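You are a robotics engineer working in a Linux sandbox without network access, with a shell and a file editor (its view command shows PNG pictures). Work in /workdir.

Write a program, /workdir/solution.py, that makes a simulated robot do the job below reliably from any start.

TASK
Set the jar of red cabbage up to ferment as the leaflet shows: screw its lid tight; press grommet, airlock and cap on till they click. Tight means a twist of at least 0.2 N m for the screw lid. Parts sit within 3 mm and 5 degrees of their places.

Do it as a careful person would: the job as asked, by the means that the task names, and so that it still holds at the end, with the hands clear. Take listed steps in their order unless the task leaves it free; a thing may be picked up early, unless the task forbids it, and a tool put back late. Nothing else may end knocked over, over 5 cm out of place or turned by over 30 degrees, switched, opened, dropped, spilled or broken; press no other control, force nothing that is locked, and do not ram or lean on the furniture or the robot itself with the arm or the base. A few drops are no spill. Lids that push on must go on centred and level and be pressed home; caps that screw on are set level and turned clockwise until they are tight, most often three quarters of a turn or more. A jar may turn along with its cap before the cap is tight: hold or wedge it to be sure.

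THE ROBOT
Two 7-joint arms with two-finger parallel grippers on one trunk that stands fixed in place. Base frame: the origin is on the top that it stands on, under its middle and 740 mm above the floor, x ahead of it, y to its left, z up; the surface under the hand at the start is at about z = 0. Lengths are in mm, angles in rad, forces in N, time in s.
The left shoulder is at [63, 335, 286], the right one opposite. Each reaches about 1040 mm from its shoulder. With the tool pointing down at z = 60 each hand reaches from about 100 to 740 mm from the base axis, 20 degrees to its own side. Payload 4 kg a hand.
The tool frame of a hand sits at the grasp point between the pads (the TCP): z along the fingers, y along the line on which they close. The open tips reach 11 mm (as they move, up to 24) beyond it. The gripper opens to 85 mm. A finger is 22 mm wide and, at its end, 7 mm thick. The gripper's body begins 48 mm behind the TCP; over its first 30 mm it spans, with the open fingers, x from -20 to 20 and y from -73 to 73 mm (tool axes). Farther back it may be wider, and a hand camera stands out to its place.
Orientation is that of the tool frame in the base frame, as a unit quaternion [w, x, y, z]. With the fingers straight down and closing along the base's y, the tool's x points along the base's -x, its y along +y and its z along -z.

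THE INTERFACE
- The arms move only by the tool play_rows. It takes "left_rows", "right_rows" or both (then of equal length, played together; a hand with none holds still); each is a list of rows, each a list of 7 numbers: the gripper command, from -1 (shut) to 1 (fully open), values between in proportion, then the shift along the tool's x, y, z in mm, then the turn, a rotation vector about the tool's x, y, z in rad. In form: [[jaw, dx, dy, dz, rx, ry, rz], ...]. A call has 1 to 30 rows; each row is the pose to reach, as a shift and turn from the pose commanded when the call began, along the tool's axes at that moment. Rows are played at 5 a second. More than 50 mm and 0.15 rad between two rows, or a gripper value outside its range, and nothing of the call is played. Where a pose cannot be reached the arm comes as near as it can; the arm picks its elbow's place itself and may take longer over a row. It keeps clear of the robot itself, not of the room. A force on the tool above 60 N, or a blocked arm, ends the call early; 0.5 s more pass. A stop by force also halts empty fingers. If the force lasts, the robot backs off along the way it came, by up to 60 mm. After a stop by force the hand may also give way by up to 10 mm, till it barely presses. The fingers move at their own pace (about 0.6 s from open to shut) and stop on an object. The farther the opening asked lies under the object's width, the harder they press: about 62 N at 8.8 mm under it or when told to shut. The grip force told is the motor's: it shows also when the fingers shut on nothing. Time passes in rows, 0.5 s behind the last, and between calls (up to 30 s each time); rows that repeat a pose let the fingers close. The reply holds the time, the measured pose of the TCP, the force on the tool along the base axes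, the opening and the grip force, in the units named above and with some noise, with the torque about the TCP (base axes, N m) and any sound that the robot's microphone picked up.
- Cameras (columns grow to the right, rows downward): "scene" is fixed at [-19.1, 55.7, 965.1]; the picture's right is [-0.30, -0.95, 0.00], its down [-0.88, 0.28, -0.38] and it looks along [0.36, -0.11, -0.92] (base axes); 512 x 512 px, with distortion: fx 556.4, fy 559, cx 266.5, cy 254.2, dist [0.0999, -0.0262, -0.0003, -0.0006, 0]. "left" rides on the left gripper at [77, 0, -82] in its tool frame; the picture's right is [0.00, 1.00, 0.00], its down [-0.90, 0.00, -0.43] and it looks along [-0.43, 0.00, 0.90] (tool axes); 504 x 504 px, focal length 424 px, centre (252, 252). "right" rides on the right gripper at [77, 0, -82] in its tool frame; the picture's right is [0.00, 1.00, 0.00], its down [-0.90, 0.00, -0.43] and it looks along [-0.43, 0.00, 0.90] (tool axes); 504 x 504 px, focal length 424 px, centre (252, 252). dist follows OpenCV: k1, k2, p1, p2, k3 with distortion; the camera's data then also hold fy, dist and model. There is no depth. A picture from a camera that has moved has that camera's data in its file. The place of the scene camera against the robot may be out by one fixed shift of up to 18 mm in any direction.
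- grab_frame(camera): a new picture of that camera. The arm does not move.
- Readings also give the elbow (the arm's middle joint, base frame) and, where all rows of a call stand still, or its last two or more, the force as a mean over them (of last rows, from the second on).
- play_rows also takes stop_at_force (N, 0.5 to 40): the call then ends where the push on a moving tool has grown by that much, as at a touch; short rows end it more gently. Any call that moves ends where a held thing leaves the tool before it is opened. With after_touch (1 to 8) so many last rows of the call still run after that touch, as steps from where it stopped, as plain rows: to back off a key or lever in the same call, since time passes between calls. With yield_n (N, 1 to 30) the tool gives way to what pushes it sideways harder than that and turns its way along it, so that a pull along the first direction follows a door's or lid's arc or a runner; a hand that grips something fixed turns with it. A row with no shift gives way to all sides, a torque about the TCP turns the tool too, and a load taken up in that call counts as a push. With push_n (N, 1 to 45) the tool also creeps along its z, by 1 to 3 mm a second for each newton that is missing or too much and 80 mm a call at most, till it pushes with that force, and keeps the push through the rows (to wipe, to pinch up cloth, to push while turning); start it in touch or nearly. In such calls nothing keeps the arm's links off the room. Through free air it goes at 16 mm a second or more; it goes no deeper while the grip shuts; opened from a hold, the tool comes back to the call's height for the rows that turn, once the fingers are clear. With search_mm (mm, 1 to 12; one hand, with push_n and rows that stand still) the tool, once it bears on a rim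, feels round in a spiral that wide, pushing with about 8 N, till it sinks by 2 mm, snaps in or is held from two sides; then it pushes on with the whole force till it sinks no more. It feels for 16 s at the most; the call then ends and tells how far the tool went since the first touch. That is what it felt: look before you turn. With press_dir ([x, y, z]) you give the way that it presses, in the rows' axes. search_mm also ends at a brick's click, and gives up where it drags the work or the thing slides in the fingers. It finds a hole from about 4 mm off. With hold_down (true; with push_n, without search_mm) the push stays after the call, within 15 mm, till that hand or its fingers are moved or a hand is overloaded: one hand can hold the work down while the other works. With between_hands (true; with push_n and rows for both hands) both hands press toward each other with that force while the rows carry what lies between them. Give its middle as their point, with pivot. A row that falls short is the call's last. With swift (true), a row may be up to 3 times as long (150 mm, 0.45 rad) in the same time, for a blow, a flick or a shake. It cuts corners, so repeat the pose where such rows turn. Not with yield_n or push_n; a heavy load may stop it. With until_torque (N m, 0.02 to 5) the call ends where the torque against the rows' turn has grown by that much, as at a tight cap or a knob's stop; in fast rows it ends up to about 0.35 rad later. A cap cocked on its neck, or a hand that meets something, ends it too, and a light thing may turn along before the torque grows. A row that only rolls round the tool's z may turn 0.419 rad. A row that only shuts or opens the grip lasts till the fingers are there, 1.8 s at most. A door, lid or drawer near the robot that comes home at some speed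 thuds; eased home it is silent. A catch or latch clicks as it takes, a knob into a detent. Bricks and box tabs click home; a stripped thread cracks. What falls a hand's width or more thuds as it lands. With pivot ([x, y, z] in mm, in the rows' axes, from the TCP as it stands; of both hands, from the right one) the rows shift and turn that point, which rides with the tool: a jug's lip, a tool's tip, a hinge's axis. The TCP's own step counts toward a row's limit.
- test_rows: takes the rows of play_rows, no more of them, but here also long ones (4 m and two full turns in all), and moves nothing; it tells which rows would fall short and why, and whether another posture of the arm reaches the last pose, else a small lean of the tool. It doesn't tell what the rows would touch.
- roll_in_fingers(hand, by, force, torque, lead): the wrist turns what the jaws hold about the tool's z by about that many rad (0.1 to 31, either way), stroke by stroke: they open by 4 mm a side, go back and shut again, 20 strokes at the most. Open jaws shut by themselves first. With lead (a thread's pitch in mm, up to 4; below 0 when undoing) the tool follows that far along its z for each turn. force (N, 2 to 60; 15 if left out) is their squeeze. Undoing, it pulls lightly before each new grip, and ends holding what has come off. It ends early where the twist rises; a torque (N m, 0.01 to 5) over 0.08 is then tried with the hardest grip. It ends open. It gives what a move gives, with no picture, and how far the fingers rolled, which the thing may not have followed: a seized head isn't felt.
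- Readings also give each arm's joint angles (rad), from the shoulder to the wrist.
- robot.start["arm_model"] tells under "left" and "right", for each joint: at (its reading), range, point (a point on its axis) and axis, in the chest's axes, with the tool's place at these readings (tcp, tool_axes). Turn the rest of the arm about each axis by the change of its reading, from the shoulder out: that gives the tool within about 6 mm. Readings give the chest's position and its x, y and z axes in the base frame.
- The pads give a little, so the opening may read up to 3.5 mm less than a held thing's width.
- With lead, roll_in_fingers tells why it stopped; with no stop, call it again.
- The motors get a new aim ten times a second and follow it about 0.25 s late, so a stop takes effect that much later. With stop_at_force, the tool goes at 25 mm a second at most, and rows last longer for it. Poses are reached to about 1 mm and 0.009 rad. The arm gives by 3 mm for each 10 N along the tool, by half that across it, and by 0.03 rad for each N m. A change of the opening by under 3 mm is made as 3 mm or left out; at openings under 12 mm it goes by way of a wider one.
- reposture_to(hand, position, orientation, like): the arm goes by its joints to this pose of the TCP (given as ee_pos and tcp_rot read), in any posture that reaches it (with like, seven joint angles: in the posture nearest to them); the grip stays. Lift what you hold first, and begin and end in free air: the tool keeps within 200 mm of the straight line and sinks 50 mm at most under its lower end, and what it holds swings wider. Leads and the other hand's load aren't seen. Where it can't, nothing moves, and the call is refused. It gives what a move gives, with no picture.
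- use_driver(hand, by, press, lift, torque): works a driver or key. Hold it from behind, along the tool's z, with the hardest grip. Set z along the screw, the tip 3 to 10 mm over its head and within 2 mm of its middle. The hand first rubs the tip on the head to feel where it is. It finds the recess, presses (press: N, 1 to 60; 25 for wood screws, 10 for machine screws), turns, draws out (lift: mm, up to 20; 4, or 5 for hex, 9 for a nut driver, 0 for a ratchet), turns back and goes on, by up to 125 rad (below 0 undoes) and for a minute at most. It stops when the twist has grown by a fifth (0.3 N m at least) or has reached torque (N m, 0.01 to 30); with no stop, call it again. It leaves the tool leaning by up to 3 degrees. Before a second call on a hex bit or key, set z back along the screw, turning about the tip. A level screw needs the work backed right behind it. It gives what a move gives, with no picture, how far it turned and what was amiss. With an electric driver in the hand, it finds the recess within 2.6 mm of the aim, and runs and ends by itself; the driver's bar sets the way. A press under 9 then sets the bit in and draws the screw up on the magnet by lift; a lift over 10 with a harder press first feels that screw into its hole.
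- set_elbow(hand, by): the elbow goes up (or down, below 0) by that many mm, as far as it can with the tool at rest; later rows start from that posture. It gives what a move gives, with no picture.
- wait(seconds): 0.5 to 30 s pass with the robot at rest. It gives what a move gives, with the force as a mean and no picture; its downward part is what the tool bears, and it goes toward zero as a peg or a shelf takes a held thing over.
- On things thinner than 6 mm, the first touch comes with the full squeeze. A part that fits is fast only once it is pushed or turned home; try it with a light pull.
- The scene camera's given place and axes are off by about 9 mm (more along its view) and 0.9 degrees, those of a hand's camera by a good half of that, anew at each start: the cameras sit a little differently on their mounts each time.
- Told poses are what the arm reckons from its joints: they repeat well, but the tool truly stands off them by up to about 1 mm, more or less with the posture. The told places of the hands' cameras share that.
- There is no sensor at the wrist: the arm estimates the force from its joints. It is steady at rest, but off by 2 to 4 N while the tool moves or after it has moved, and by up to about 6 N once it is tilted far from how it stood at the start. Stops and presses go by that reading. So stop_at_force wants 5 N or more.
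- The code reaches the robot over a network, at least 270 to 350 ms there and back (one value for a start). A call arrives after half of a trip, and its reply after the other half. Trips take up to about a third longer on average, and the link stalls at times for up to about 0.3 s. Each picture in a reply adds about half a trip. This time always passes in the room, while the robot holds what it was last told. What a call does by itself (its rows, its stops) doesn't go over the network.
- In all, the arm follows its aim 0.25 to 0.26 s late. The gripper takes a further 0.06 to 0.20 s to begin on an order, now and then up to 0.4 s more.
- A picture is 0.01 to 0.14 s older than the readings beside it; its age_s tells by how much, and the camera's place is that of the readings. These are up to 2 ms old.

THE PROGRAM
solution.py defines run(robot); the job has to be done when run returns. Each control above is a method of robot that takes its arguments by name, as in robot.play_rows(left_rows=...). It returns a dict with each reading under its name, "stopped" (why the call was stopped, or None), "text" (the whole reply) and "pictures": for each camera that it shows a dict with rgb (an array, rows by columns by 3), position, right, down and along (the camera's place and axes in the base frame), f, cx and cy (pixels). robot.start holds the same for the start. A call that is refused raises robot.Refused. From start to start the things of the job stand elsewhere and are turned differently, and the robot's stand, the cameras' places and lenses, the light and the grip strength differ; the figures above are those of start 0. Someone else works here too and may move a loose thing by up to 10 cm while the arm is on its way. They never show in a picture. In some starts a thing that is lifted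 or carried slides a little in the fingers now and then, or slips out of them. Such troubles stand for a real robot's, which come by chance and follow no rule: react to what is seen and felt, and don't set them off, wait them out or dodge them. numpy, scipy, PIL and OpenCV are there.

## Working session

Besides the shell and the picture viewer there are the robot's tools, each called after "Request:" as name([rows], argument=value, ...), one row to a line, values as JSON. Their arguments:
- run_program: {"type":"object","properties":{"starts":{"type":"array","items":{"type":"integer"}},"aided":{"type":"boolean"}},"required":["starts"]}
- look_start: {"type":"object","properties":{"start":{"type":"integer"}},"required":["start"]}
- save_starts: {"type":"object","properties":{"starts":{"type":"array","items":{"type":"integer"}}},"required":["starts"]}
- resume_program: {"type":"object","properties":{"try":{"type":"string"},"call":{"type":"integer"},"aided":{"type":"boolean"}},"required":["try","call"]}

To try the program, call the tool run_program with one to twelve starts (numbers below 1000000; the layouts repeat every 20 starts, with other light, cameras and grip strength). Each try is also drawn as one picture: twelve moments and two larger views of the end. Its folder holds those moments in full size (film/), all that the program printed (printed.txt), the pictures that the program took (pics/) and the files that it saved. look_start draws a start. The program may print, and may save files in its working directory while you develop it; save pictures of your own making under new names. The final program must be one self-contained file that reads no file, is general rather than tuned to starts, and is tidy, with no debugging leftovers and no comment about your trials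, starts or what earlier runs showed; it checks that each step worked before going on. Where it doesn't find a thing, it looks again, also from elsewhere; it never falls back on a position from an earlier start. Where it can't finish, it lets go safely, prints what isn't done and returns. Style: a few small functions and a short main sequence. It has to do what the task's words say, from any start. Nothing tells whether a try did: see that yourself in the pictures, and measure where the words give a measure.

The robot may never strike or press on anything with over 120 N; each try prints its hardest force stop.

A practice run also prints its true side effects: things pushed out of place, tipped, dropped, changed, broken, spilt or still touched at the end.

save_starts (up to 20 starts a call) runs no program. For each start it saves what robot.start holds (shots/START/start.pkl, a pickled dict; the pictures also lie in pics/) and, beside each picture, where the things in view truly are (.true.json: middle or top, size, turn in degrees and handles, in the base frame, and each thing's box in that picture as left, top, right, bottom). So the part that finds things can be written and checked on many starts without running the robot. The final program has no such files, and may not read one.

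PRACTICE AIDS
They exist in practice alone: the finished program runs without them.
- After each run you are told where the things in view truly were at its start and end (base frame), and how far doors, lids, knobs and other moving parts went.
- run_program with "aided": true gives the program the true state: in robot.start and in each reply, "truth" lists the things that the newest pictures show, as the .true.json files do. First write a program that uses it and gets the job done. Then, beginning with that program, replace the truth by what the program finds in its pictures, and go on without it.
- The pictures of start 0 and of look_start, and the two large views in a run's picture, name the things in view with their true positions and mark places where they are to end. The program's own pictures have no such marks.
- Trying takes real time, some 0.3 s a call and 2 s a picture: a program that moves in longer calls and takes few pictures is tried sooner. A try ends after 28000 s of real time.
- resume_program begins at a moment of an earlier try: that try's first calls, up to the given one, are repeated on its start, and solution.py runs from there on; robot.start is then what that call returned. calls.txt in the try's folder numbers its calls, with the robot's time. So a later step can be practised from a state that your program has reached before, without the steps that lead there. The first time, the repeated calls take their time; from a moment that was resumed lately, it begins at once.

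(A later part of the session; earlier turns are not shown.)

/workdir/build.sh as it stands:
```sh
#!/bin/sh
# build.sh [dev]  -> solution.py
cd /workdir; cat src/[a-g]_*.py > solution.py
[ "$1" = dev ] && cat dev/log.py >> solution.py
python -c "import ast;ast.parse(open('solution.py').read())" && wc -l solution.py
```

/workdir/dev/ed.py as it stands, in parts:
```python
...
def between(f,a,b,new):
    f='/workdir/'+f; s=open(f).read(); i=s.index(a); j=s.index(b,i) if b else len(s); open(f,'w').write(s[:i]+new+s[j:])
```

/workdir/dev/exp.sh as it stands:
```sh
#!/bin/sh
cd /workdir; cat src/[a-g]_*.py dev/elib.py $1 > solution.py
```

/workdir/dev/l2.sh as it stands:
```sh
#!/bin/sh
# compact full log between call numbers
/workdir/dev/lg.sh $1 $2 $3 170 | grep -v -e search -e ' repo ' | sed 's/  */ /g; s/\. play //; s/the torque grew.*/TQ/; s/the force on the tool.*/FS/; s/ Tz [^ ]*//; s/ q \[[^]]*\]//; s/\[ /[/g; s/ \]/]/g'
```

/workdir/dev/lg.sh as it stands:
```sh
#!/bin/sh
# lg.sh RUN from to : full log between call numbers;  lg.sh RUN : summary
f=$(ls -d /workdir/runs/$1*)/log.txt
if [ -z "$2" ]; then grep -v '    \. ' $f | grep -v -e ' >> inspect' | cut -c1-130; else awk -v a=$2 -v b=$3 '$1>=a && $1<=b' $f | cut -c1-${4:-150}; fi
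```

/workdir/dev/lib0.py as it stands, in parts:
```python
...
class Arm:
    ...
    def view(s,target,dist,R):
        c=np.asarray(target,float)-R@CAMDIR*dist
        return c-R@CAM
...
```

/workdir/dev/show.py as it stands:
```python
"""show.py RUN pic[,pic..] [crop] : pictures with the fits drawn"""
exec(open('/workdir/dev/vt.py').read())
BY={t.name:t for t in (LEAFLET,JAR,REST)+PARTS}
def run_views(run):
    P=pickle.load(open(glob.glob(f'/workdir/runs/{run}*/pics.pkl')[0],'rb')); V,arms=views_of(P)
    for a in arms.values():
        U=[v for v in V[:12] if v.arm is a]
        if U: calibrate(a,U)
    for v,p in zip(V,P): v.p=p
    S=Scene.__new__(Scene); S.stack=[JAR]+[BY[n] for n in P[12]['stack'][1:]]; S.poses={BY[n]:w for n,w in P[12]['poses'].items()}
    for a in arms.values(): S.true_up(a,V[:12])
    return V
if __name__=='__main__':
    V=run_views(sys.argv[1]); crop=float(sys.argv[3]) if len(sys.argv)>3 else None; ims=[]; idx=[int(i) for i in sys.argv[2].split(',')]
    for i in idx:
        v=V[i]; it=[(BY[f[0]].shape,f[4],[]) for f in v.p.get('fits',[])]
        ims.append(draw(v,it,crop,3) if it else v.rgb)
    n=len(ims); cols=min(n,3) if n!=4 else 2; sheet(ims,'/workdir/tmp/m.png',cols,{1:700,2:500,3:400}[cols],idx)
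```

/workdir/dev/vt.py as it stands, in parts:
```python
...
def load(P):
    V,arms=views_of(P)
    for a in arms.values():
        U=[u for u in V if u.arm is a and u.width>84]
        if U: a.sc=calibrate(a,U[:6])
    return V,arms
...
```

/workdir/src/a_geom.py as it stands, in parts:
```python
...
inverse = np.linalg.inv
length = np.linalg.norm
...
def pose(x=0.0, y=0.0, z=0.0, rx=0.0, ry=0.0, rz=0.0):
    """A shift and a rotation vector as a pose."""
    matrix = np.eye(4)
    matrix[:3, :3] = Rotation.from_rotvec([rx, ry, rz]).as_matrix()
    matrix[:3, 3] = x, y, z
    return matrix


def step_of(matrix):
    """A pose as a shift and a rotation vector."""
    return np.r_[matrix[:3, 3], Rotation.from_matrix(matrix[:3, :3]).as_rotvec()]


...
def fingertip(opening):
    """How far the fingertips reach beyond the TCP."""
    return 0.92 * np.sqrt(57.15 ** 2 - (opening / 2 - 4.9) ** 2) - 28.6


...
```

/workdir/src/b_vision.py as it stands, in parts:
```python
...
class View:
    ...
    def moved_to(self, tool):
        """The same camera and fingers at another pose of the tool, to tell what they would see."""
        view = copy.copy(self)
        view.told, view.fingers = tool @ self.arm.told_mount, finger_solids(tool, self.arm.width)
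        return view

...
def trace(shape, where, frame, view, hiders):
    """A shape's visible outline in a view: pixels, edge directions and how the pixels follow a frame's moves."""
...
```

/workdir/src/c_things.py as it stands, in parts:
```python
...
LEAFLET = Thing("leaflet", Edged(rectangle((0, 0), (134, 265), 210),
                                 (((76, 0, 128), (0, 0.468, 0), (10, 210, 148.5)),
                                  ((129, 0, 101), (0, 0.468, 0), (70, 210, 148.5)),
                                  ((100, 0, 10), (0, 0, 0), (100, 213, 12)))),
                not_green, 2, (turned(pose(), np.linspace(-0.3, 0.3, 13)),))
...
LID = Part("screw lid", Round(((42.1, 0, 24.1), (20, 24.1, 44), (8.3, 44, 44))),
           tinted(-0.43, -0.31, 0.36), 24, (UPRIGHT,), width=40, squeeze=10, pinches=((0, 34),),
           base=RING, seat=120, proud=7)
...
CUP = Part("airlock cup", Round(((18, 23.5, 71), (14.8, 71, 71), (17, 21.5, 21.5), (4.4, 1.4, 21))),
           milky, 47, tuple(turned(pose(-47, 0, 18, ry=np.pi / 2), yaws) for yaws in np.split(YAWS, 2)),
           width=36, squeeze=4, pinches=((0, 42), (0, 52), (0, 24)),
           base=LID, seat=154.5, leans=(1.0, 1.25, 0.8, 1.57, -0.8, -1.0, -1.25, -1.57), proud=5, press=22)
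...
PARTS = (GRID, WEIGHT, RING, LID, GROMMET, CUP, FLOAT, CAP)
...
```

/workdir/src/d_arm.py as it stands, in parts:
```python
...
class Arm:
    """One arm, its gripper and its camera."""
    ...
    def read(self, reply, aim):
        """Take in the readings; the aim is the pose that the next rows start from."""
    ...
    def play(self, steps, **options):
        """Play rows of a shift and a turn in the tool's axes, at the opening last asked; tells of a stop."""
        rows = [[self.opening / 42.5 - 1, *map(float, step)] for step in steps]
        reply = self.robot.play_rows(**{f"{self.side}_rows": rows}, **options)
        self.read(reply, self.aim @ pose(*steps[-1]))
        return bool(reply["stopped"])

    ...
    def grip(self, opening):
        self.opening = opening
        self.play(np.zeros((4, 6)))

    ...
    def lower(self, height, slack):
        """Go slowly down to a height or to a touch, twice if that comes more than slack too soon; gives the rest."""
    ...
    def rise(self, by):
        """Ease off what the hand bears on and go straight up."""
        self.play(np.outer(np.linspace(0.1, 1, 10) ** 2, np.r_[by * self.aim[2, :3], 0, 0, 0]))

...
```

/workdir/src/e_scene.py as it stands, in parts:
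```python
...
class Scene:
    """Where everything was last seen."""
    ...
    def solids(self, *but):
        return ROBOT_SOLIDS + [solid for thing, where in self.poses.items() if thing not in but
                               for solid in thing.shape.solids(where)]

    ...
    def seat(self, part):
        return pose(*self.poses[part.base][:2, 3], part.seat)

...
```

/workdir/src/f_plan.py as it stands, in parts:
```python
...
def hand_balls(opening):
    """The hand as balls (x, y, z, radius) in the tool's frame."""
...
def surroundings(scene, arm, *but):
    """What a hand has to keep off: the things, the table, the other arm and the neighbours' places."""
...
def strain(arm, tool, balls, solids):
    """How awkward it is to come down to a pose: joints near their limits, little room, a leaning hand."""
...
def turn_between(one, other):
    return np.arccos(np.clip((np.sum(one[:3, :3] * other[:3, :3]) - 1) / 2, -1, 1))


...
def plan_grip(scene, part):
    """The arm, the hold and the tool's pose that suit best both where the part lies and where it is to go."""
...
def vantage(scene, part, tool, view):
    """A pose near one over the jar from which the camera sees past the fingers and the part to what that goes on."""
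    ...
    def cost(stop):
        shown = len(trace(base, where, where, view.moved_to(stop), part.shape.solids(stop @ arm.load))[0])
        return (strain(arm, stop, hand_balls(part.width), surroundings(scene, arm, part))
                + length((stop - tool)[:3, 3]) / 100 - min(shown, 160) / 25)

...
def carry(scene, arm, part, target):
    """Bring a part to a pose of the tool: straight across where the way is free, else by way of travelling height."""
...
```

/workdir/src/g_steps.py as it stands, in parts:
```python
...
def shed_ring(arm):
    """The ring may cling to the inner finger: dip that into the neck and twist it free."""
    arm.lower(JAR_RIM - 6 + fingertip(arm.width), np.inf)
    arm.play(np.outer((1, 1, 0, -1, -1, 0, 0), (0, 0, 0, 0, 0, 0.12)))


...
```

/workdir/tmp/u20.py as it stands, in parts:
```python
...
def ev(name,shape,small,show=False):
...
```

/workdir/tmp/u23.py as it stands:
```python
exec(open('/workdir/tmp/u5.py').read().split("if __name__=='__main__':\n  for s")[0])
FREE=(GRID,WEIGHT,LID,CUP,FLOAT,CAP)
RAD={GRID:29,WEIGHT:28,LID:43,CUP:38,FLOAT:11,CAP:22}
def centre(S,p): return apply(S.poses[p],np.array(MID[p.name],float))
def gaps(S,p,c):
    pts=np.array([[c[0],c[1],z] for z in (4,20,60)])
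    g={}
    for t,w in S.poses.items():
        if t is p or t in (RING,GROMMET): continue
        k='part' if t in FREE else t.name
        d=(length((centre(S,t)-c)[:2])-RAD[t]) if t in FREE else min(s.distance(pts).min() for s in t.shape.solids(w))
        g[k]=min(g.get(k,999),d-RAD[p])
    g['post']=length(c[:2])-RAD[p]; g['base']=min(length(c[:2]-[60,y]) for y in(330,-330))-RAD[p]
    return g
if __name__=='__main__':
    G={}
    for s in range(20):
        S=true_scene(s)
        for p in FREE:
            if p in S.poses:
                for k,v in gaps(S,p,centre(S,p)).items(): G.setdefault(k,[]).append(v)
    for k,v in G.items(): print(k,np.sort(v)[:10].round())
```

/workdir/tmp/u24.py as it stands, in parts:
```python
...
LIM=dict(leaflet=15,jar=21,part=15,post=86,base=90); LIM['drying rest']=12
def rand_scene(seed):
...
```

```bash
cd /workdir && python - <<'EOF'
import sys; sys.path.insert(0,'dev'); from ed import *
between('src/f_plan.py','    def cost(stop):','def carry(','''    def cost(stop):
        shown = len(trace(base, where, where, view.moved_to(stop), part.shape.solids(stop @ arm.load))[0])
        return (strain(arm, stop, hand_balls(part.width), surroundings(scene, arm, part))
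                + length((stop - tool)[:3, 3]) / 100 + 2 * turn_between(stop, tool) - min(shown, 160) / 25)

    return min((tool @ pose(ry=-dip * np.sign(tool[2, 0])) @ pose(0, y, z)
                for dip in (0, 0.5) for y in (-90, -60, 60, 90) for z in (0, -50, -100, -150)), key=cost)


''')
EOF
./build.sh dev; python - <<'EOF'
exec(open('/workdir/tmp/u20.py').read().split("def ev(")[0]); exec(open('/workdir/src/f_plan.py').read())
class FR: pass
r=FR(); r.start=pickle.load(open('/workdir/shots/7/start.pkl','rb'))
for run,i,v in V:
    if v.p['fits'][0][0]=='airlock cup' and len(v.p['fits'])==2 and i<57:
        S=Scene.__new__(Scene); S.poses={BY[n]:w for n,w in v.p['poses'].items()}; S.stack=[BY[n] for n in v.p['stack']]
        A=Arm(r,v.p['side']); A.mount=v.arm.mount; A.told_mount=v.arm.told_mount; A.width=v.arm.width; A.load=v.p['load']; v.arm=A
        tool=min((v.tool@pose(y=y) for y in(-60,60)),key=lambda t:length(((t@A.load)-S.poses[LID])[:2,3]))
        t0=time.time(); st=vantage(S,CUP,tool,v)
        n=lambda stop:len(trace(LID.shape,S.poses[LID],S.poses[LID],v.moved_to(stop),CUP.shape.solids(stop@A.load))[0])
        print(run,i,'lean %.2f'%np.arctan2(tool[2,0],-tool[2,2]),'old',n(v.tool),'new',n(st),step_of(inverse(tool)@st),'%.1fs'%(time.time()-t0))
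EOF
```

```text
1296 solution.py
034_start6 56 lean 1.00 old 50 new 179 [ 23.97  60.   -43.88  -0.    -0.5    0.  ] 0.2s
035_start10 42 lean 1.00 old 59 new 163 [ 0.  60.   0.   0.  -0.5 -0. ] 0.2s
035_start9 44 lean -1.25 old 54 new 164 [  0.  -60.   -0.   -0.    0.5  -0. ] 0.2s
039_start11 42 lean 1.25 old 31 new 200 [ 23.97 -90.   -43.88   0.    -0.5   -0.  ] 0.2s
039_start12 42 lean 1.00 old 48 new 176 [ 23.97 -60.   -43.88  -0.    -0.5   -0.  ] 0.2s
039_start13 42 lean 1.00 old 46 new 167 [ 0.  60.   0.  -0.  -0.5 -0. ] 0.2s
039_start7 42 lean 1.57 old 7 new 146 [ 23.97  90.   -43.88   0.    -0.5    0.  ] 0.2s
039_start7 49 lean 1.57 old 6 new 145 [ 23.97  90.   -43.88  -0.    -0.5    0.  ] 0.2s
039_start7 56 lean 1.56 old 7 new 146 [ 23.97  90.   -43.88   0.    -0.5   -0.  ] 0.2s
039_start8 44 lean 1.25 old 29 new 192 [ 23.97 -90.   -43.88   0.    -0.5   -0.  ] 0.2s
```

Request:
run_program(starts=[7,14], aided=true)

```text
start 7: the program ran to its end; ended at 924 s after 367 calls; force stops 0; side effects: none; picture: runs/043_start7/film.png
truly, at the start (base frame, mm): jar of red cabbage middle [332.0, -30.0, 70.0], turned -96.0 degrees; press grid middle [327.0, -224.0, 16.0], turned 162.0 degrees; stoneware weight middle [454.0, -225.0, 13.0], turned 5.0 degrees; sealing ring middle [191.0, 99.0, 19.0], turned -89.0 degrees; float middle [351.0, 204.0, 17.0], turned -148.0 degrees; screw lid middle [161.0, -118.0, 22.0], turned -126.0 degrees; grommet middle [302.0, 75.0, 36.0], turned -89.0 degrees; airlock cup middle [174.0, 239.0, 18.0], turned 97.0 degrees; airlock cap middle [273.0, 218.0, 8.0], turned 98.0 degrees; leaflet middle [529.0, 80.0, 133.0], turned -90.0 degrees; drying rest middle [236.0, 100.0, 17.0], turned -89.0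 degrees; leaflet middle [721.0, 130.0, 133.0], turned 90.0 degrees
truly, at the end (base frame, mm): jar of red cabbage middle [333.0, -30.0, 70.0], turned -95.0 degrees; float middle [333.0, -28.0, 204.0], turned -146.0 degrees; screw lid middle [333.0, -30.0, 142.0], turned 46.0 degrees; grommet middle [333.0, -30.0, 166.0], turned -90.0 degrees; airlock cup middle [333.0, -30.0, 190.0], turned 150.0 degrees; airlock cap middle [333.0, -30.0, 222.0], turned 98.0 degrees; knurled nut middle [255.0, -540.0, 205.0], turned -90.0 degrees; copper hopper middle [255.0, -540.0, 144.0], turned -90.0 degrees; coffee mill middle [255.0, -540.0, 103.0], turned -90.0 degrees; grounds drawer middle [237.0, -540.0, 44.0], turned -90.0 degrees; scrap tray middle [240.0, -705.0, 14.0], turned -90.0 degrees
airlock cup: the airlock cup is not where it was

start 14: the program ran to its end; ended at 1184 s after 351 calls; force stops 0; side effects: none; picture: runs/043_start14/film.png
truly, at the start (base frame, mm): jar of red cabbage middle [340.0, -56.0, 70.0], turned -75.0 degrees; press grid middle [96.0, -217.0, 16.0], turned 29.0 degrees; stoneware weight middle [428.0, -205.0, 13.0], turned -98.0 degrees; sealing ring middle [222.0, 86.0, 19.0], turned -91.0 degrees; float middle [204.0, 287.0, 17.0], turned 165.0 degrees; screw lid middle [117.0, -102.0, 22.0], turned 103.0 degrees; grommet middle [331.0, 57.0, 36.0], turned -91.0 degrees; airlock cup middle [379.0, 196.0, 18.0], turned 45.0 degrees; airlock cap middle [112.0, 138.0, 8.0], turned 95.0 degrees; leaflet middle [529.0, 80.0, 133.0], turned -90.0 degrees; leaflet middle [721.0, 130.0, 133.0], turned 90.0 degrees; drying rest middle [267.0, 85.0, 17.0], turned -91.0 degrees
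truly, at the end (base frame, mm): jar of red cabbage middle [340.0, -56.0, 70.0], turned -75.0 degrees; press grid middle [340.0, -55.0, 121.0], turned 30.0 degrees; stoneware weight middle [340.0, -55.0, 122.0], turned -98.0 degrees; sealing ring middle [433.0, -38.0, 30.0], turned -116.0 degrees; float middle [204.0, 287.0, 17.0], turned 165.0 degrees; screw lid middle [117.0, -102.0, 22.0], turned 103.0 degrees; grommet middle [331.0, 57.0, 36.0], turned -91.0 degrees; airlock cup middle [379.0, 196.0, 18.0], turned 45.0 degrees; airlock cap middle [112.0, 138.0, 8.0], turned 95.0 degrees; knurled nut middle [255.0, -540.0, 205.0], turned -90.0 degrees; copper hopper middle [255.0, -540.0, 144.0], turned -90.0 degrees; coffee mill middle [255.0, -540.0, 103.0], turned -90.0 degrees; grounds drawer middle [237.0, -540.0, 44.0], turned -90.0 degrees; scrap tray middle [240.0, -705.0, 14.0], turned -90.0 degrees
sealing ring: it does not sit right
sealing ring: the sealing ring is not where it was
sealing ring: the sealing ring is not where it was
sealing ring: the sealing ring is not where it was
sealing ring: the sealing ring is not where it was
sealing ring: the sealing ring is not where it was
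sealing ring: the sealing ring is not where it was
Not done: sealing ring, screw lid, grommet, airlock cup, float, airlock cap
```

```bash
cd /workdir; cat tmp/u24.txt | grep -c .; grep "[a-z]" tmp/u24.txt | cut -c1-260
```

```text
100
```

```bash
cd /workdir && head -c 600 tmp/u24.txt; echo; dev/l2.sh 043_start14 80 150 | grep -av "^[0-9]* [0-9]* search \(leaf\|dry\|screw\|grom\|air\|float\)" | head -80
```

```text
0 
1 
2 
3 
4 
5 
6 
7 
8 
9 
10 
11 
12 
13 
14 
15 
16 
17 
18 
19 
20 
21 
22 
23 
24 
25 
26 
27 
28 
29 
30 
31 
32 
33 
34 
35 
36 
37 
38 
39 
40 
41 
42 
43 
44 
45 
46 
47 
48 
49 
50 
51 
52 
53 
54 
55 
56 
57 
58 
59 
60 
61 
62 
63 
64 
65 
66 
67 
68 
69 
70 
71 
72 
73 
74 
75 
76 
77 
78 
79 
80 
81 
82 
83 
84 
85 
86 
87 
88 
89 
90 
91 
92 
93 
94 
95 
96 
97 
98 
99 

 80 232 l [341.1 -54.5 340.5] F [-0.2 1.2 -1.4] w 85.2 g0 
 83 250 r [185.9 86.5 124.7] F [1.8 0.2 0.7] w 19.2 g0 
 84 250 fit pic24 sealing ring 0.64 moved [0. -0.3 0.] tilt 0.0 err [-0.1 0.6 0.2] true [222.0, 86.0, 19.0] tilt 0
 85 252 r [185.9 86.7 64.6] F [0.7 -0.2 -0.2] w 19.2 g0 
 86 252 fit pic25 sealing ring 0.70 moved [0.1 -0.2 0.] tilt 0.0 err [0.1 0.4 0.2] true [222.0, 86.0, 19.0] tilt 0
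 87 254 r [186.2 86.7 62.6] F [0.7 0.3 -0.5] w 19.2 g0 
 88 257 r [186. 86.6 34.7] F [2. 1.1 -0.9] w 19.2 g0 stop 
 89 259 r [185.9 86.4 34.8] F [1.9 1.1 -0.7] w 5.7 g45 
 90 261 r [186. 86.5 125.3] F [0.5 -0.2 -0.4] w 5.7 g46 
 90 261 >> set_on right sealing ring
 91 261 fit pic26 sealing ring 0.65/65/68 moved [-0.5 -0. 0.6] tilt 0.7 err [-0.4 0.1 -0.2] true [222.0, 87.0, 110.0] tilt 0
 92 264 r [186.3 86.6 235.4] F [2.2 1. -1.5] w 5.7 g46 
 93 267 r [305.2 -109.8 235.6] F [0.8 2. 0.2] w 5.1 g46 
 94 267 fit pic27 sealing ring 0.79/16/79 moved [0.2 0. 6.] tilt 0.4 err [-0.2 0.9 0.3] true [341.0, -110.0, 226.0] tilt 0
 94 267 fit pic27 jar 0.42 moved [-0.5 -1. 0.] tilt 0.0 err [0.3 0.4 0.] true [340.0, -56.0, 70.0] tilt 0
 95 270 r [304.1 -55.6 167.4] F [0.5 0.9 0.5] w 5.1 g45 
 96 270 fit pic28 sealing ring 0.68/67/68 moved [0. 0. 0.1] tilt 0.3 err [-0.3 1.2 0.1] true [340.0, -56.0, 158.0] tilt 0
 97 271 r [304.4 -55.5 165.4] F [0.6 1.3 0.8] w 5.1 g46 
 98 273 r [304.6 -55.2 163.9] F [1.7 0.8 0.3] w 5.1 g46 stop FS
 99 275 r [304.7 -56.2 164.2] F [2.1 0.8 -1.2] w 12.9 g0 
100 276 r [304.6 -56.1 157.8] F [0.9 -0.3 -1.4] w 12.9 g0 stop 
101 278 r [304.4 -55.8 157.8] F [3. -0.1 -1.3] w 12.9 g0 
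102 280 r [304.2 -55.5 188.] F [1.7 0.7 -0.5] w 12.9 g0 
102 280 >> settle_ring right sealing ring
102 280 >> inspect right sealing ring 
103 282 r [304. -55.5 340.3] F [1.4 0.5 -0.3] w 12.9 g0 
105 286 r [339.7 -55.5 203.6] F [1.5 0.9 0.5] w 85.2 g0 
106 286 fit pic29 sealing ring 0.47/47/47 moved [-0.2 -0.1 -9.7] tilt 0.0 err [-75.9 -0.7 -75.5] true [416.0, -55.0, 207.0] tilt 1
106 286 >> survey 
107 289 r [340.2 -56. 339.8] F [2.1 -0.1 -1.1] w 85.2 g0 
109 297 l [60.1 640.1 379.6] F [-0.1 2.4 -1.7] w 85.2 g0 
123 339 r [59.8 -640. 380.5] F [1.2 0.7 0.1] w 85.2 g0 
137 400 r [340. -55. 203.6] F [1.6 -0.2 -0.3] w 85.2 g0 
138 400 fit pic42 sealing ring 0.33/33/34 moved [-0.7 -0.5 -9.6] tilt 0.0 err [-93.7 -17.2 101.6] true [433.0, -38.0, 30.0] tilt 133
138 400 !! inspect it does not sit right
138 400 !! settle_ring it does not sit right
139 404 r [340.1 -54.8 264.] F [2.1 -0.4 -0.2] w 85.2 g0 
139 404 >> survey 
140 406 r [339.8 -55.1 340.3] F [1.5 0.4 0.7] w 85.2 g0 
142 414 l [60.2 639.9 380.3] F [1.9 1.1 -1.2] w 85.2 g0 
```

```bash
cd /workdir && grep -a -B6 -A2 '!!' runs/043_start7/log.txt | cut -c1-170 | head -20
```

```text
232   601 fit pic45 airlock cup 0.38 moved [2.4 1.  0. ] tilt 90.0 err [-0.8 22.3  0. ] true [174.0, 239.0, 18.0] tilt 90
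232   601 fit pic45 airlock cup 0.58 moved [0.2 1.  0. ] tilt 90.0 err [ 1.7 -0.2  0. ] true [174.0, 239.0, 18.0] tilt 90
233   603    . play r [178.  251.7  63.8] F [-0.8 -0.4  2.2] Tz -0.02 w 50.0 g0 q [-0.   0.5]   
234   603 fit pic46 airlock cup 0.10 moved [-11.6  -2.5   0. ] tilt 90.0 err [-1.4 49.7  0. ] true [177.0, 186.0, 18.0] tilt 90
234   603 fit pic46 airlock cup 0.05 moved [14.  -3.1  0. ] tilt 90.0 err [ 2.4 72.5  0. ] true [177.0, 186.0, 18.0] tilt 90
234   603 fit pic46 airlock cup 0.00 moved [-2.7 -3.   0. ] tilt 90.0 err [-2.6 49.9  0. ] true [177.0, 186.0, 18.0] tilt 90
234   603 !! take the airlock cup is not where it was
235   607    . play r [179.  252.  124.4] F [-2.5 -0.7 -1.4] Tz -0.13 w 50.0 g0 q [-0.   0.5]   
235   607 >> survey  
```

```bash
cd /workdir; python dev/show.py 043_start14 28,29,42
```

```text
(no output)
```

View /workdir/tmp/m.png

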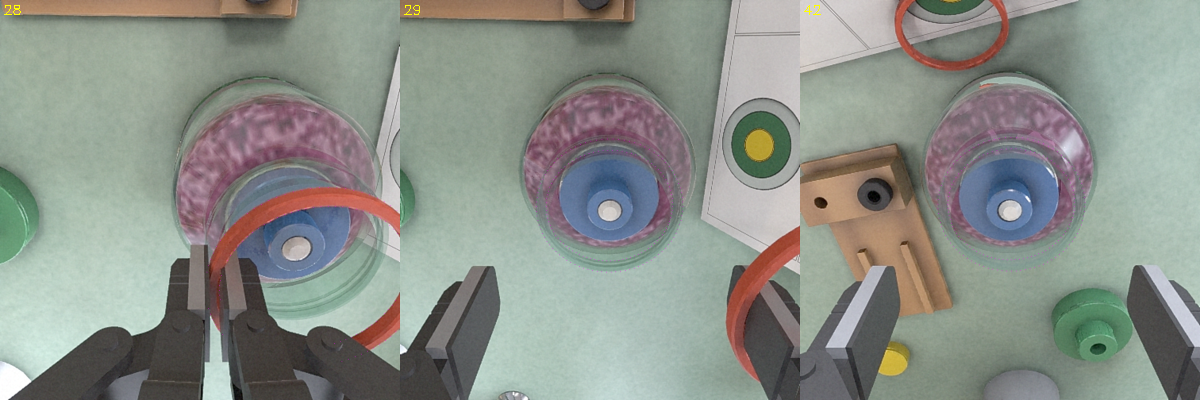

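```bash
cd /workdir && cat dev/elib.py; cat > dev/e35.py <<'EOF'
def run(robot):
    S = Scene(robot); A = S.arms[1]; A.opening = 0
    def tell(tag):
        r = robot.grab_frame(camera='right'); t = r['truth']; t = t.get('things', t) if isinstance(t, dict) else t
        g = [x for x in t if x['name'] == 'sealing ring']
        print(tag, A.pose[:3, 3].round(1), 'tips %.1f' % (A.pose[2, 3] - fingertip(A.width)), 'w', A.width, A.force, [(x['centre'], x['tilt']) for x in g])
    tell('start')
    A.grip(13); tell('open')
    for z in (134, 131, 128, 125, 122.5):
        A.lower(z + fingertip(A.width), np.inf); tell('down')
    A.play(np.outer((1, 1, 0, -1, -1, 0, 0), (0, 0, 0, 0, 0, 0.12))); tell('twist')
    A.rise(15); tell('up'); A.rise(25); tell('up')
EOF
dev/exp.sh dev/e35.py
```

```text
import pickle
np.set_printoptions(suppress=True, precision=1, linewidth=200)
def TR(robot, arm):
    t = robot.grab_frame(camera=arm.side)['truth']; t = t.get('things', t) if isinstance(t, dict) else t
    return {x['name']: x for x in t if 'centre' in x}
```

Request:
resume_program(try="043_start14", call=98, aided=true)

```text
start 14: the program ran to its end; ended at 294 s after 19 calls; force stops 0; side effects: none; picture: runs/044_start14/film.png
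truly, at the start (base frame, mm): jar of red cabbage middle [340.0, -56.0, 70.0], turned -75.0 degrees; press grid middle [96.0, -217.0, 16.0], turned 29.0 degrees; stoneware weight middle [428.0, -205.0, 13.0], turned -98.0 degrees; sealing ring middle [222.0, 86.0, 19.0], turned -91.0 degrees; float middle [204.0, 287.0, 17.0], turned 165.0 degrees; screw lid middle [117.0, -102.0, 22.0], turned 103.0 degrees; grommet middle [331.0, 57.0, 36.0], turned -91.0 degrees; airlock cup middle [379.0, 196.0, 18.0], turned 45.0 degrees; airlock cap middle [112.0, 138.0, 8.0], turned 95.0 degrees; leaflet middle [529.0, 80.0, 133.0], turned -90.0 degrees; leaflet middle [721.0, 130.0, 133.0], turned 90.0 degrees; drying rest middle [267.0, 85.0, 17.0], turned -91.0 degrees
truly, at the end (base frame, mm): jar of red cabbage middle [340.0, -56.0, 70.0], turned -75.0 degrees; press grid middle [340.0, -55.0, 121.0], turned 30.0 degrees; stoneware weight middle [340.0, -55.0, 122.0], turned -98.0 degrees; sealing ring middle [342.0, -55.0, 141.0], turned -88.0 degrees; float middle [204.0, 287.0, 17.0], turned 165.0 degrees; screw lid middle [117.0, -102.0, 22.0], turned 103.0 degrees; grommet middle [331.0, 57.0, 36.0], turned -91.0 degrees; airlock cup middle [379.0, 196.0, 18.0], turned 45.0 degrees; airlock cap middle [112.0, 138.0, 8.0], turned 95.0 degrees; drying rest middle [267.0, 85.0, 17.0], turned -91.0 degrees; leaflet middle [529.0, 80.0, 133.0], turned -90.0 degrees; new burr middle [220.0, -410.0, 41.0], turned -90.0 degrees
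start [304.5 -55.1 163.8] tips 139.9 w 5.1 [1.7 0.8 0.3] [([340.0, -55.0, 154.0], 0)]
open [304.5 -55.2 163.8] tips 139.8 w 12.9 [ 1.3  0.4 -0.3] [([344.0, -55.0, 154.0], 1)]
down [304.5 -55.2 157.9] tips 133.9 w 12.9 [3.5 0.6 0. ] [([344.0, -55.0, 148.0], 1)]
down [304.5 -55.5 155.5] tips 131.5 w 12.9 [ 3.   0.2 -0.3] [([344.0, -55.0, 145.0], 1)]
down [304.5 -55.8 152.7] tips 128.7 w 12.9 [ 2.1 -0.2  1.4] [([344.0, -56.0, 143.0], 0)]
down [304.7 -55.9 149.4] tips 125.4 w 12.9 [2.1 0.8 0.1] [([344.0, -56.0, 142.0], 4)]
down [304.7 -55.5 146.7] tips 122.7 w 12.9 [ 1.6  0.8 -0.8] [([343.0, -55.0, 141.0], 6)]
twist [304.6 -55.7 146.4] tips 122.4 w 12.9 [1.  0.7 0. ] [([342.0, -55.0, 141.0], 5)]
up [304.8 -55.7 161.6] tips 137.6 w 12.9 [ 1.5  0.6 -0.9] [([342.0, -55.0, 141.0], 5)]
up [304.1 -56.  187.2] tips 163.2 w 12.9 [1.7 0.9 0. ] [([342.0, -55.0, 141.0], 5)]
```

```bash
cd /workdir && sed -i 's/arm.lower(JAR_RIM - 6 + fingertip(arm.width), np.inf)/arm.lower(JAR_RIM - 17 + fingertip(arm.width), np.inf)/' src/g_steps.py && ./build.sh dev && cat > tmp/u25.py <<'EOF'
exec(open('/workdir/tmp/u24.py').read().split("if __name__=='__main__':\n  for seed")[0])
# each part placed hard against the limits
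for seed in range(int(sys.argv[1]),int(sys.argv[2])):
    rng=np.random.default_rng(seed); S=rand_scene(seed); out=[]
    for p in PARTS:
        if p not in S.poses: continue
        if p in FREE:
            y0=S.poses[LEAFLET][1,3]
            for _ in range(3000):
                c=np.array([rng.uniform(30,480),y0+rng.uniform(-390,230),0]); g=gaps(S,p,c)
                if all(v>LIM[k] for k,v in g.items()) and min(v-LIM[k] for k,v in g.items() if k!='part')<4:
                    S.poses[p]=pose(*((c-centre(S,p))[:2]))@S.poses[p]; break
        c=centre(S,p); g=gaps(S,p,c) if p in FREE else {}
        tag='%s at %s %s'%(p.name,c[:2].round(),{k:round(v) for k,v in g.items() if v<LIM[k]+25})
        try:
            arm,hold,tool=plan_grip(S,p); k=strain(arm,tool,hand_balls(p.width+14),surroundings(S,arm,p))
            if k>2.5: out.append('%.1f '%k+tag)
        except Trouble: out.append('NONE '+tag)
        S.poses[p]=S.seat(p); S.stack.append(p)
    print(seed,' | '.join(out),flush=True)
EOF
(python tmp/u25.py 0 100 > tmp/u25.txt 2>&1 &)
```

```text
1296 solution.py
```

Request:
run_program(starts=[14,15,16,17,18,19], aided=true)

```text
start 14: the program ran to its end; ended at 989 s after 320 calls; force stops 0; side effects: none; picture: runs/045_start14/film.png
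truly, at the start (base frame, mm): jar of red cabbage middle [340.0, -56.0, 70.0], turned -75.0 degrees; press grid middle [96.0, -217.0, 16.0], turned 29.0 degrees; stoneware weight middle [428.0, -205.0, 13.0], turned -98.0 degrees; sealing ring middle [222.0, 86.0, 19.0], turned -91.0 degrees; float middle [204.0, 287.0, 17.0], turned 165.0 degrees; screw lid middle [117.0, -102.0, 22.0], turned 103.0 degrees; grommet middle [331.0, 57.0, 36.0], turned -91.0 degrees; airlock cup middle [379.0, 196.0, 18.0], turned 45.0 degrees; airlock cap middle [112.0, 138.0, 8.0], turned 95.0 degrees; leaflet middle [529.0, 80.0, 133.0], turned -90.0 degrees; leaflet middle [721.0, 130.0, 133.0], turned 90.0 degrees; drying rest middle [267.0, 85.0, 17.0], turned -91.0 degrees
truly, at the end (base frame, mm): 
screw lid: it slipped out of the fingers
screw lid: the screw lid is not where it was
screw lid: the screw lid is not where it was
screw lid: the screw lid is not where it was
screw lid: the screw lid is not where it was
screw lid: the fingers met something on the way down
screw lid: the screw lid is not where it was
Not done: screw lid, grommet, airlock cup, float, airlock cap

start 15: the program ran to its end; ended at 849 s after 355 calls; force stops 0; side effects: none; picture: runs/045_start15/film.png
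truly, at the start (base frame, mm): jar of red cabbage middle [318.0, -42.0, 70.0], turned -92.0 degrees; press grid middle [363.0, -284.0, 16.0], turned -21.0 degrees; stoneware weight middle [176.0, -82.0, 13.0], turned 8.0 degrees; sealing ring middle [197.0, 103.0, 19.0], turned -77.0 degrees; float middle [227.0, 341.0, 17.0], turned -160.0 degrees; screw lid middle [197.0, -258.0, 22.0], turned 76.0 degrees; grommet middle [310.0, 101.0, 36.0], turned -77.0 degrees; airlock cup middle [266.0, 305.0, 18.0], turned -82.0 degrees; airlock cap middle [314.0, 226.0, 8.0], turned -90.0 degrees; leaflet middle [529.0, 80.0, 133.0], turned -90.0 degrees; drying rest middle [241.0, 113.0, 17.0], turned -77.0 degrees
truly, at the end (base frame, mm): jar of red cabbage middle [320.0, -42.0, 70.0], turned -93.0 degrees; stoneware weight middle [320.0, -43.0, 122.0], turned 6.0 degrees; float middle [321.0, -42.0, 205.0], turned -159.0 degrees; screw lid middle [320.0, -42.0, 142.0], turned -110.0 degrees; grommet middle [320.0, -42.0, 166.0], turned -75.0 degrees; airlock cup middle [320.0, -42.0, 190.0], turned 150.0 degrees; airlock cap middle [320.0, -42.0, 222.0], turned -90.0 degrees; knurled nut middle [255.0, -540.0, 205.0], turned -90.0 degrees; copper hopper middle [255.0, -540.0, 144.0], turned -90.0 degrees; coffee mill middle [255.0, -540.0, 103.0], turned -90.0 degrees; grounds drawer middle [237.0, -540.0, 44.0], turned -90.0 degrees; scrap tray middle [240.0, -705.0, 14.0], turned -90.0 degrees
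grommet: it stuck 7 mm too high

start 16: the program ran to its end; ended at 946 s after 376 calls; force stops 0; side effects: none; picture: runs/045_start16/film.png
truly, at the start (base frame, mm): jar of red cabbage middle [302.0, -60.0, 70.0], turned -74.0 degrees; press grid middle [155.0, -31.0, 16.0], turned -132.0 degrees; stoneware weight middle [330.0, -241.0, 13.0], turned -6.0 degrees; sealing ring middle [260.0, 100.0, 19.0], turned -90.0 degrees; float middle [164.0, 260.0, 17.0], turned 156.0 degrees; screw lid middle [232.0, -277.0, 22.0], turned -178.0 degrees; grommet middle [370.0, 73.0, 36.0], turned -90.0 degrees; airlock cup middle [349.0, 287.0, 18.0], turned 77.0 degrees; airlock cap middle [315.0, 193.0, 8.0], turned 69.0 degrees; leaflet middle [519.0, 57.0, 133.0], turned -88.0 degrees; drying rest middle [305.0, 100.0, 17.0], turned -90.0 degrees; leaflet middle [721.0, 130.0, 133.0], turned 90.0 degrees
truly, at the end (base frame, mm): jar of red cabbage middle [301.0, -60.0, 70.0], turned -74.0 degrees; float middle [301.0, -60.0, 204.0], turned 158.0 degrees; screw lid middle [301.0, -60.0, 142.0], turned -6.0 degrees; grommet middle [301.0, -60.0, 166.0], turned -90.0 degrees; airlock cup middle [301.0, -60.0, 190.0], turned 151.0 degrees; airlock cap middle [301.0, -60.0, 222.0], turned 69.0 degrees; copper hopper middle [255.0, -540.0, 144.0], turned -90.0 degrees; coffee mill middle [255.0, -540.0, 103.0], turned -90.0 degrees; grounds drawer middle [237.0, -540.0, 44.0], turned -90.0 degrees; scrap tray middle [240.0, -705.0, 14.0], turned -90.0 degrees
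grommet: it slipped out of the fingers

start 17: the program ran to its end; ended at 939 s after 375 calls; force stops 0; side effects: none; picture: runs/045_start17/film.png
truly, at the start (base frame, mm): jar of red cabbage middle [309.0, -63.0, 70.0], turned -100.0 degrees; press grid middle [376.0, -354.0, 16.0], turned -65.0 degrees; stoneware weight middle [318.0, -266.0, 13.0], turned -82.0 degrees; sealing ring middle [242.0, 122.0, 19.0], turned -115.0 degrees; float middle [162.0, 248.0, 17.0], turned -125.0 degrees; screw lid middle [152.0, -191.0, 22.0], turned 98.0 degrees; grommet middle [330.0, 50.0, 36.0], turned -115.0 degrees; airlock cup middle [174.0, -38.0, 18.0], turned -147.0 degrees; airlock cap middle [321.0, 258.0, 8.0], turned -10.0 degrees; leaflet middle [525.0, 68.0, 133.0], turned -89.0 degrees; drying rest middle [283.0, 102.0, 17.0], turned -115.0 degrees
truly, at the end (base frame, mm): jar of red cabbage middle [310.0, -64.0, 70.0], turned -100.0 degrees; screw lid middle [310.0, -64.0, 142.0], turned -90.0 degrees; grommet middle [310.0, -64.0, 166.0], turned -111.0 degrees; airlock cup middle [310.0, -64.0, 190.0], turned 60.0 degrees; airlock cap middle [310.0, -64.0, 222.0], turned -9.0 degrees; knurled nut middle [255.0, -540.0, 205.0], turned -90.0 degrees; copper hopper middle [255.0, -540.0, 144.0], turned -90.0 degrees; coffee mill middle [255.0, -540.0, 103.0], turned -90.0 degrees; grounds drawer middle [237.0, -540.0, 44.0], turned -90.0 degrees; scrap tray middle [240.0, -705.0, 14.0], turned -90.0 degrees
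float: the float is not where it was

start 18: the program ran to its end; ended at 821 s after 339 calls; force stops 0; side effects: none; picture: runs/045_start18/film.png
truly, at the start (base frame, mm): jar of red cabbage middle [285.0, -114.0, 70.0], turned -90.0 degrees; press grid middle [319.0, -265.0, 16.0], turned -62.0 degrees; stoneware weight middle [95.0, -184.0, 13.0], turned 174.0 degrees; sealing ring middle [174.0, 75.0, 19.0], turned -111.0 degrees; float middle [215.0, 189.0, 17.0], turned 47.0 degrees; screw lid middle [206.0, -262.0, 22.0], turned -153.0 degrees; grommet middle [267.0, 11.0, 36.0], turned -111.0 degrees; airlock cup middle [247.0, 183.0, 18.0], turned -73.0 degrees; airlock cap middle [329.0, 118.0, 8.0], turned -32.0 degrees; leaflet middle [479.0, 30.0, 133.0], turned -90.0 degrees; leaflet middle [671.0, 80.0, 133.0], turned 90.0 degrees; orange t-shirt middle [707.0, -319.0, 36.0], its own corners (two of the hem, then the upper outer ends) [[786.0, -314.0, 5.0], [714.0, -322.0, 5.0], [658.0, -221.0, 5.0], [762.0, -396.0, 5.0]], the middle of its top edge [623.0, -296.0, 9.0], 20% lying open; enamel basin middle [710.0, -310.0, 40.0], turned 90.0 degrees; knurled nut middle [205.0, -590.0, 205.0], turned -90.0 degrees; drying rest middle [216.0, 59.0, 17.0], turned -111.0 degrees; copper hopper middle [205.0, -590.0, 144.0], turned -90.0 degrees
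truly, at the end (base frame, mm): jar of red cabbage middle [285.0, -114.0, 70.0], turned -90.0 degrees; float middle [285.0, -113.0, 205.0], turned 50.0 degrees; screw lid middle [285.0, -114.0, 142.0], turned 28.0 degrees; grommet middle [285.0, -114.0, 166.0], turned -105.0 degrees; airlock cup middle [285.0, -114.0, 190.0], turned -72.0 degrees; airlock cap middle [285.0, -114.0, 222.0], turned -32.0 degrees; knurled nut middle [205.0, -590.0, 205.0], turned -90.0 degrees; copper hopper middle [205.0, -590.0, 144.0], turned -90.0 degrees; coffee mill middle [205.0, -590.0, 103.0], turned -90.0 degrees; grounds drawer middle [187.0, -590.0, 44.0], turned -90.0 degrees; scrap tray middle [190.0, -755.0, 14.0], turned -90.0 degrees; new burr middle [170.0, -460.0, 41.0], turned -90.0 degrees

start 19: the program ran to its end; ended at 865 s after 343 calls; force stops 0; side effects: none; picture: runs/045_start19/film.png
truly, at the start (base frame, mm): jar of red cabbage middle [231.0, -90.0, 70.0], turned -99.0 degrees; press grid middle [308.0, -229.0, 16.0], turned 4.0 degrees; stoneware weight middle [400.0, -336.0, 13.0], turned 64.0 degrees; sealing ring middle [183.0, 47.0, 19.0], turned -89.0 degrees; screw lid middle [260.0, -343.0, 22.0], turned 76.0 degrees; grommet middle [294.0, 22.0, 36.0], turned -89.0 degrees; airlock cup middle [208.0, -212.0, 18.0], turned -115.0 degrees; airlock cap middle [77.0, 200.0, 8.0], turned 112.0 degrees; leaflet middle [467.0, 4.0, 133.0], turned -88.0 degrees; orange t-shirt middle [707.0, -319.0, 36.0], its own corners (two of the hem, then the upper outer ends) [[786.0, -314.0, 5.0], [714.0, -322.0, 5.0], [658.0, -221.0, 5.0], [762.0, -396.0, 5.0]], the middle of its top edge [623.0, -296.0, 9.0], 20% lying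 open; enamel basin middle [710.0, -310.0, 40.0], turned 90.0 degrees; leaflet middle [671.0, 80.0, 133.0], turned 90.0 degrees; drying rest middle [228.0, 48.0, 17.0], turned -89.0 degrees
truly, at the end (base frame, mm): jar of red cabbage middle [233.0, -91.0, 70.0], turned -99.0 degrees; press grid middle [233.0, -91.0, 121.0], turned 4.0 degrees; float middle [233.0, -92.0, 204.0], turned -36.0 degrees; screw lid middle [233.0, -91.0, 142.0], turned -111.0 degrees; grommet middle [233.0, -91.0, 166.0], turned -90.0 degrees; airlock cup middle [233.0, -91.0, 190.0], turned 98.0 degrees; airlock cap middle [233.0, -91.0, 222.0], turned 112.0 degrees; knurled nut middle [205.0, -590.0, 205.0], turned -90.0 degrees; copper hopper middle [205.0, -590.0, 144.0], turned -90.0 degrees; coffee mill middle [205.0, -590.0, 103.0], turned -90.0 degrees; grounds drawer middle [187.0, -590.0, 44.0], turned -90.0 degrees; scrap tray middle [190.0, -755.0, 14.0], turned -90.0 degrees; new burr middle [170.0, -460.0, 41.0], turned -90.0 degrees
```

```bash
cd /workdir; wc -l tmp/u25.txt; grep "[a-z]" tmp/u25.txt | cut -c1-260
```

```text
100 tmp/u25.txt
1 3.0 airlock cup at [170.  20.] {'jar': 24, 'drying rest': 15, 'part': 39}
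2 2.7 sealing ring at [260. 150.] {}
8 2.7 float at [ 405. -110.] {'leaflet': 17, 'jar': 23, 'part': 38}
19 2.8 sealing ring at [183.  47.] {}
20 6.6 airlock cup at [ 265. -219.] {'jar': 21, 'part': 36}
30 2.6 airlock cap at [393. -52.] {'leaflet': 17, 'jar': 36}
39 2.8 sealing ring at [183.  47.] {} | 3.6 airlock cup at [  41. -203.] {'base': 91}
45 4.7 airlock cup at [ 259. -165.] {'jar': 23, 'part': 38}
59 2.8 sealing ring at [183.  47.] {}
63 NONE airlock cup at [176. 386.] {'base': 91}
79 2.8 sealing ring at [183.  47.] {}
80 2.6 airlock cup at [302. 282.] {'leaflet': 17}
99 2.8 sealing ring at [183.  47.] {}
```

```bash
cd /workdir; dev/l2.sh 045_start14 124 200 | grep -av "^[0-9]* [0-9]* search \(leaf\|dry\|grom\|air\|float\)" | head -60; grep -a "fit pic.*screw lid\|search screw" runs/045_start14/log.txt | tail -14 | cut -c1-160
```

```text
124 342 l [117.4 -102.1 139.6] F [-0.1 2.5 0.2] w 54.3 g0 
125 342 fit pic31 screw lid 0.71 moved [0.3 -0. 0.] tilt 0.0 err [0.6 0.1 0.] true [117.0, -102.0, 22.0] tilt 0
126 344 l [117.6 -102.1 79.8] F [-0.1 -0.6 1.7] w 54.3 g0 
127 344 fit pic32 screw lid 0.69 moved [-0.2 -0.1 0.] tilt 0.0 err [0.3 0.1 0.] true [117.0, -102.0, 22.0] tilt 0
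128 346 l [117.2 -101.9 78.3] F [0.1 -0.8 1.7] w 54.3 g0 
129 349 l [117.2 -101.8 49.9] F [-1.3 -0.6 3.] w 54.3 g0 stop 
130 351 l [117.3 -101.7 49.9] F [0. -0.6 1.8] w 38.7 g48 
131 353 l [117.2 -102. 140.] F [-0.3 0.3 -3.3] w 38.7 g48 
131 353 >> set_on left screw lid
132 353 fit pic33 screw lid 0.67/66/67 moved [0.8 -0.5 0.6] tilt 0.4 err [-0.4 -0. 0.3] true [118.0, -102.0, 112.0] tilt 0
133 356 l [117.5 -101.7 269.3] F [0.9 2.7 -2.6] w 38.7 g48 
134 358 l [221.3 -57.5 268.7] F [-1.6 1.3 0.2] w 27.9 g0 thud the held thing left the tool; the co
135 359 l [292.5 -27.3 268.8] F [-1.9 -0.3 1.3] w 30.9 g0 
135 359 !! set_on it slipped out of the fingers
136 362 l [292.1 -26.9 329.2] F [-0.7 1.3 -2.3] w 30.9 g0 
136 362 >> survey 
137 364 l [292.2 -27. 328.6] F [-0.6 1.1 -2.4] w 85.2 g0 
138 366 l [292.3 -27.3 340.1] F [-1. 1.6 -0.4] w 85.2 g0 
152 408 r [59.9 -640.3 379.7] F [2.6 0.3 -0.8] w 85.2 g0 
164 439 >> take screw lid
167 480 l [243.3 -92.7 139.8] F [0.3 0.8 0.8] w 54.0 g0 
168 480 fit pic46 screw lid 0.28 moved [4.7 -1.5 0.] tilt 0.0 err [7. 2.5 0.] true [241.0, -97.0, 22.0] tilt 180
169 482 l [248. -94.3 80.] F [1.7 2.4 -0.3] w 54.0 g0 
170 482 fit pic47 screw lid 0.20 moved [-1.9 -2.8 0.] tilt 0.0 err [5. -0.3 0.] true [241.0, -97.0, 22.0] tilt 180
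170 482 !! take the screw lid is not where it was
171 486 l [247.6 -94.5 140.1] F [-0.5 0.5 -0.3] w 54.0 g0 
171 486 >> survey 
172 488 l [247.5 -94.5 140.1] F [-0.5 0.5 -0.3] w 85.2 g0 
173 490 l [248.1 -95. 340.] F [0.6 1.7 -1.2] w 85.2 g0 
187 527 r [59.9 -640. 380.] F [0.6 0.1 -0.8] w 85.2 g0 
199 558 >> take screw lid
170   482 fit pic47 screw lid 0.20 moved [-1.9 -2.8  0. ] tilt 0.0 err [ 5.  -0.3  0. ] true [241.0, -97.0, 22.0] tilt 180
199   558 search screw lid (array([243.2, -93.1,  22. ]), 0)  21
202   583 fit pic60 screw lid 0.28 moved [ 4.7 -1.2  0. ] tilt 0.0 err [6.9 2.6 0. ] true [241.0, -97.0, 22.0] tilt 180
204   586 fit pic61 screw lid 0.17 moved [-2.2 -2.9  0. ] tilt 0.0 err [ 4.6 -0.2  0. ] true [241.0, -97.0, 22.0] tilt 180
234   674 search screw lid (array([242.9, -93.4,  22. ]), 0)  21
238   717 fit pic74 screw lid 0.26 moved [3.3 1.9 0. ] tilt 0.0 err [5.3 5.5 0. ] true [241.0, -97.0, 22.0] tilt 180
240   719 fit pic75 screw lid 0.19 moved [-3.4 -1.1  0. ] tilt 0.0 err [1.9 4.4 0. ] true [241.0, -97.0, 22.0] tilt 180
269   796 search screw lid (array([243.4, -93. ,  22. ]), 0)  21
273   834 fit pic88 screw lid 0.28 moved [ 6.3 -8.   0. ] tilt 0.0 err [ 8.7 -4.   0. ] true [241.0, -97.0, 22.0] tilt 180
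275   836 fit pic89 screw lid 0.21 moved [-3.6  2.9  0. ] tilt 0.0 err [ 5.1 -1.1  0. ] true [241.0, -97.0, 22.0] tilt 180
304   912 search screw lid (array([243.5, -93.5,  22. ]), 0)  21
307   949 fit pic102 screw lid 0.28 moved [-7.2  0.2  0. ] tilt 0.0 err [-4.7  3.7  0. ] true [241.0, -97.0, 22.0] tilt 180
309   951 fit pic103 screw lid 0.27 moved [ 1.2 -1.5  0. ] tilt 0.0 err [-3.5  2.2  0. ] true [241.0, -97.0, 22.0] tilt 180
317   976 fit pic104 screw lid 0.19 moved [16.6 -7.1  0. ] tilt 0.0 err ?
```

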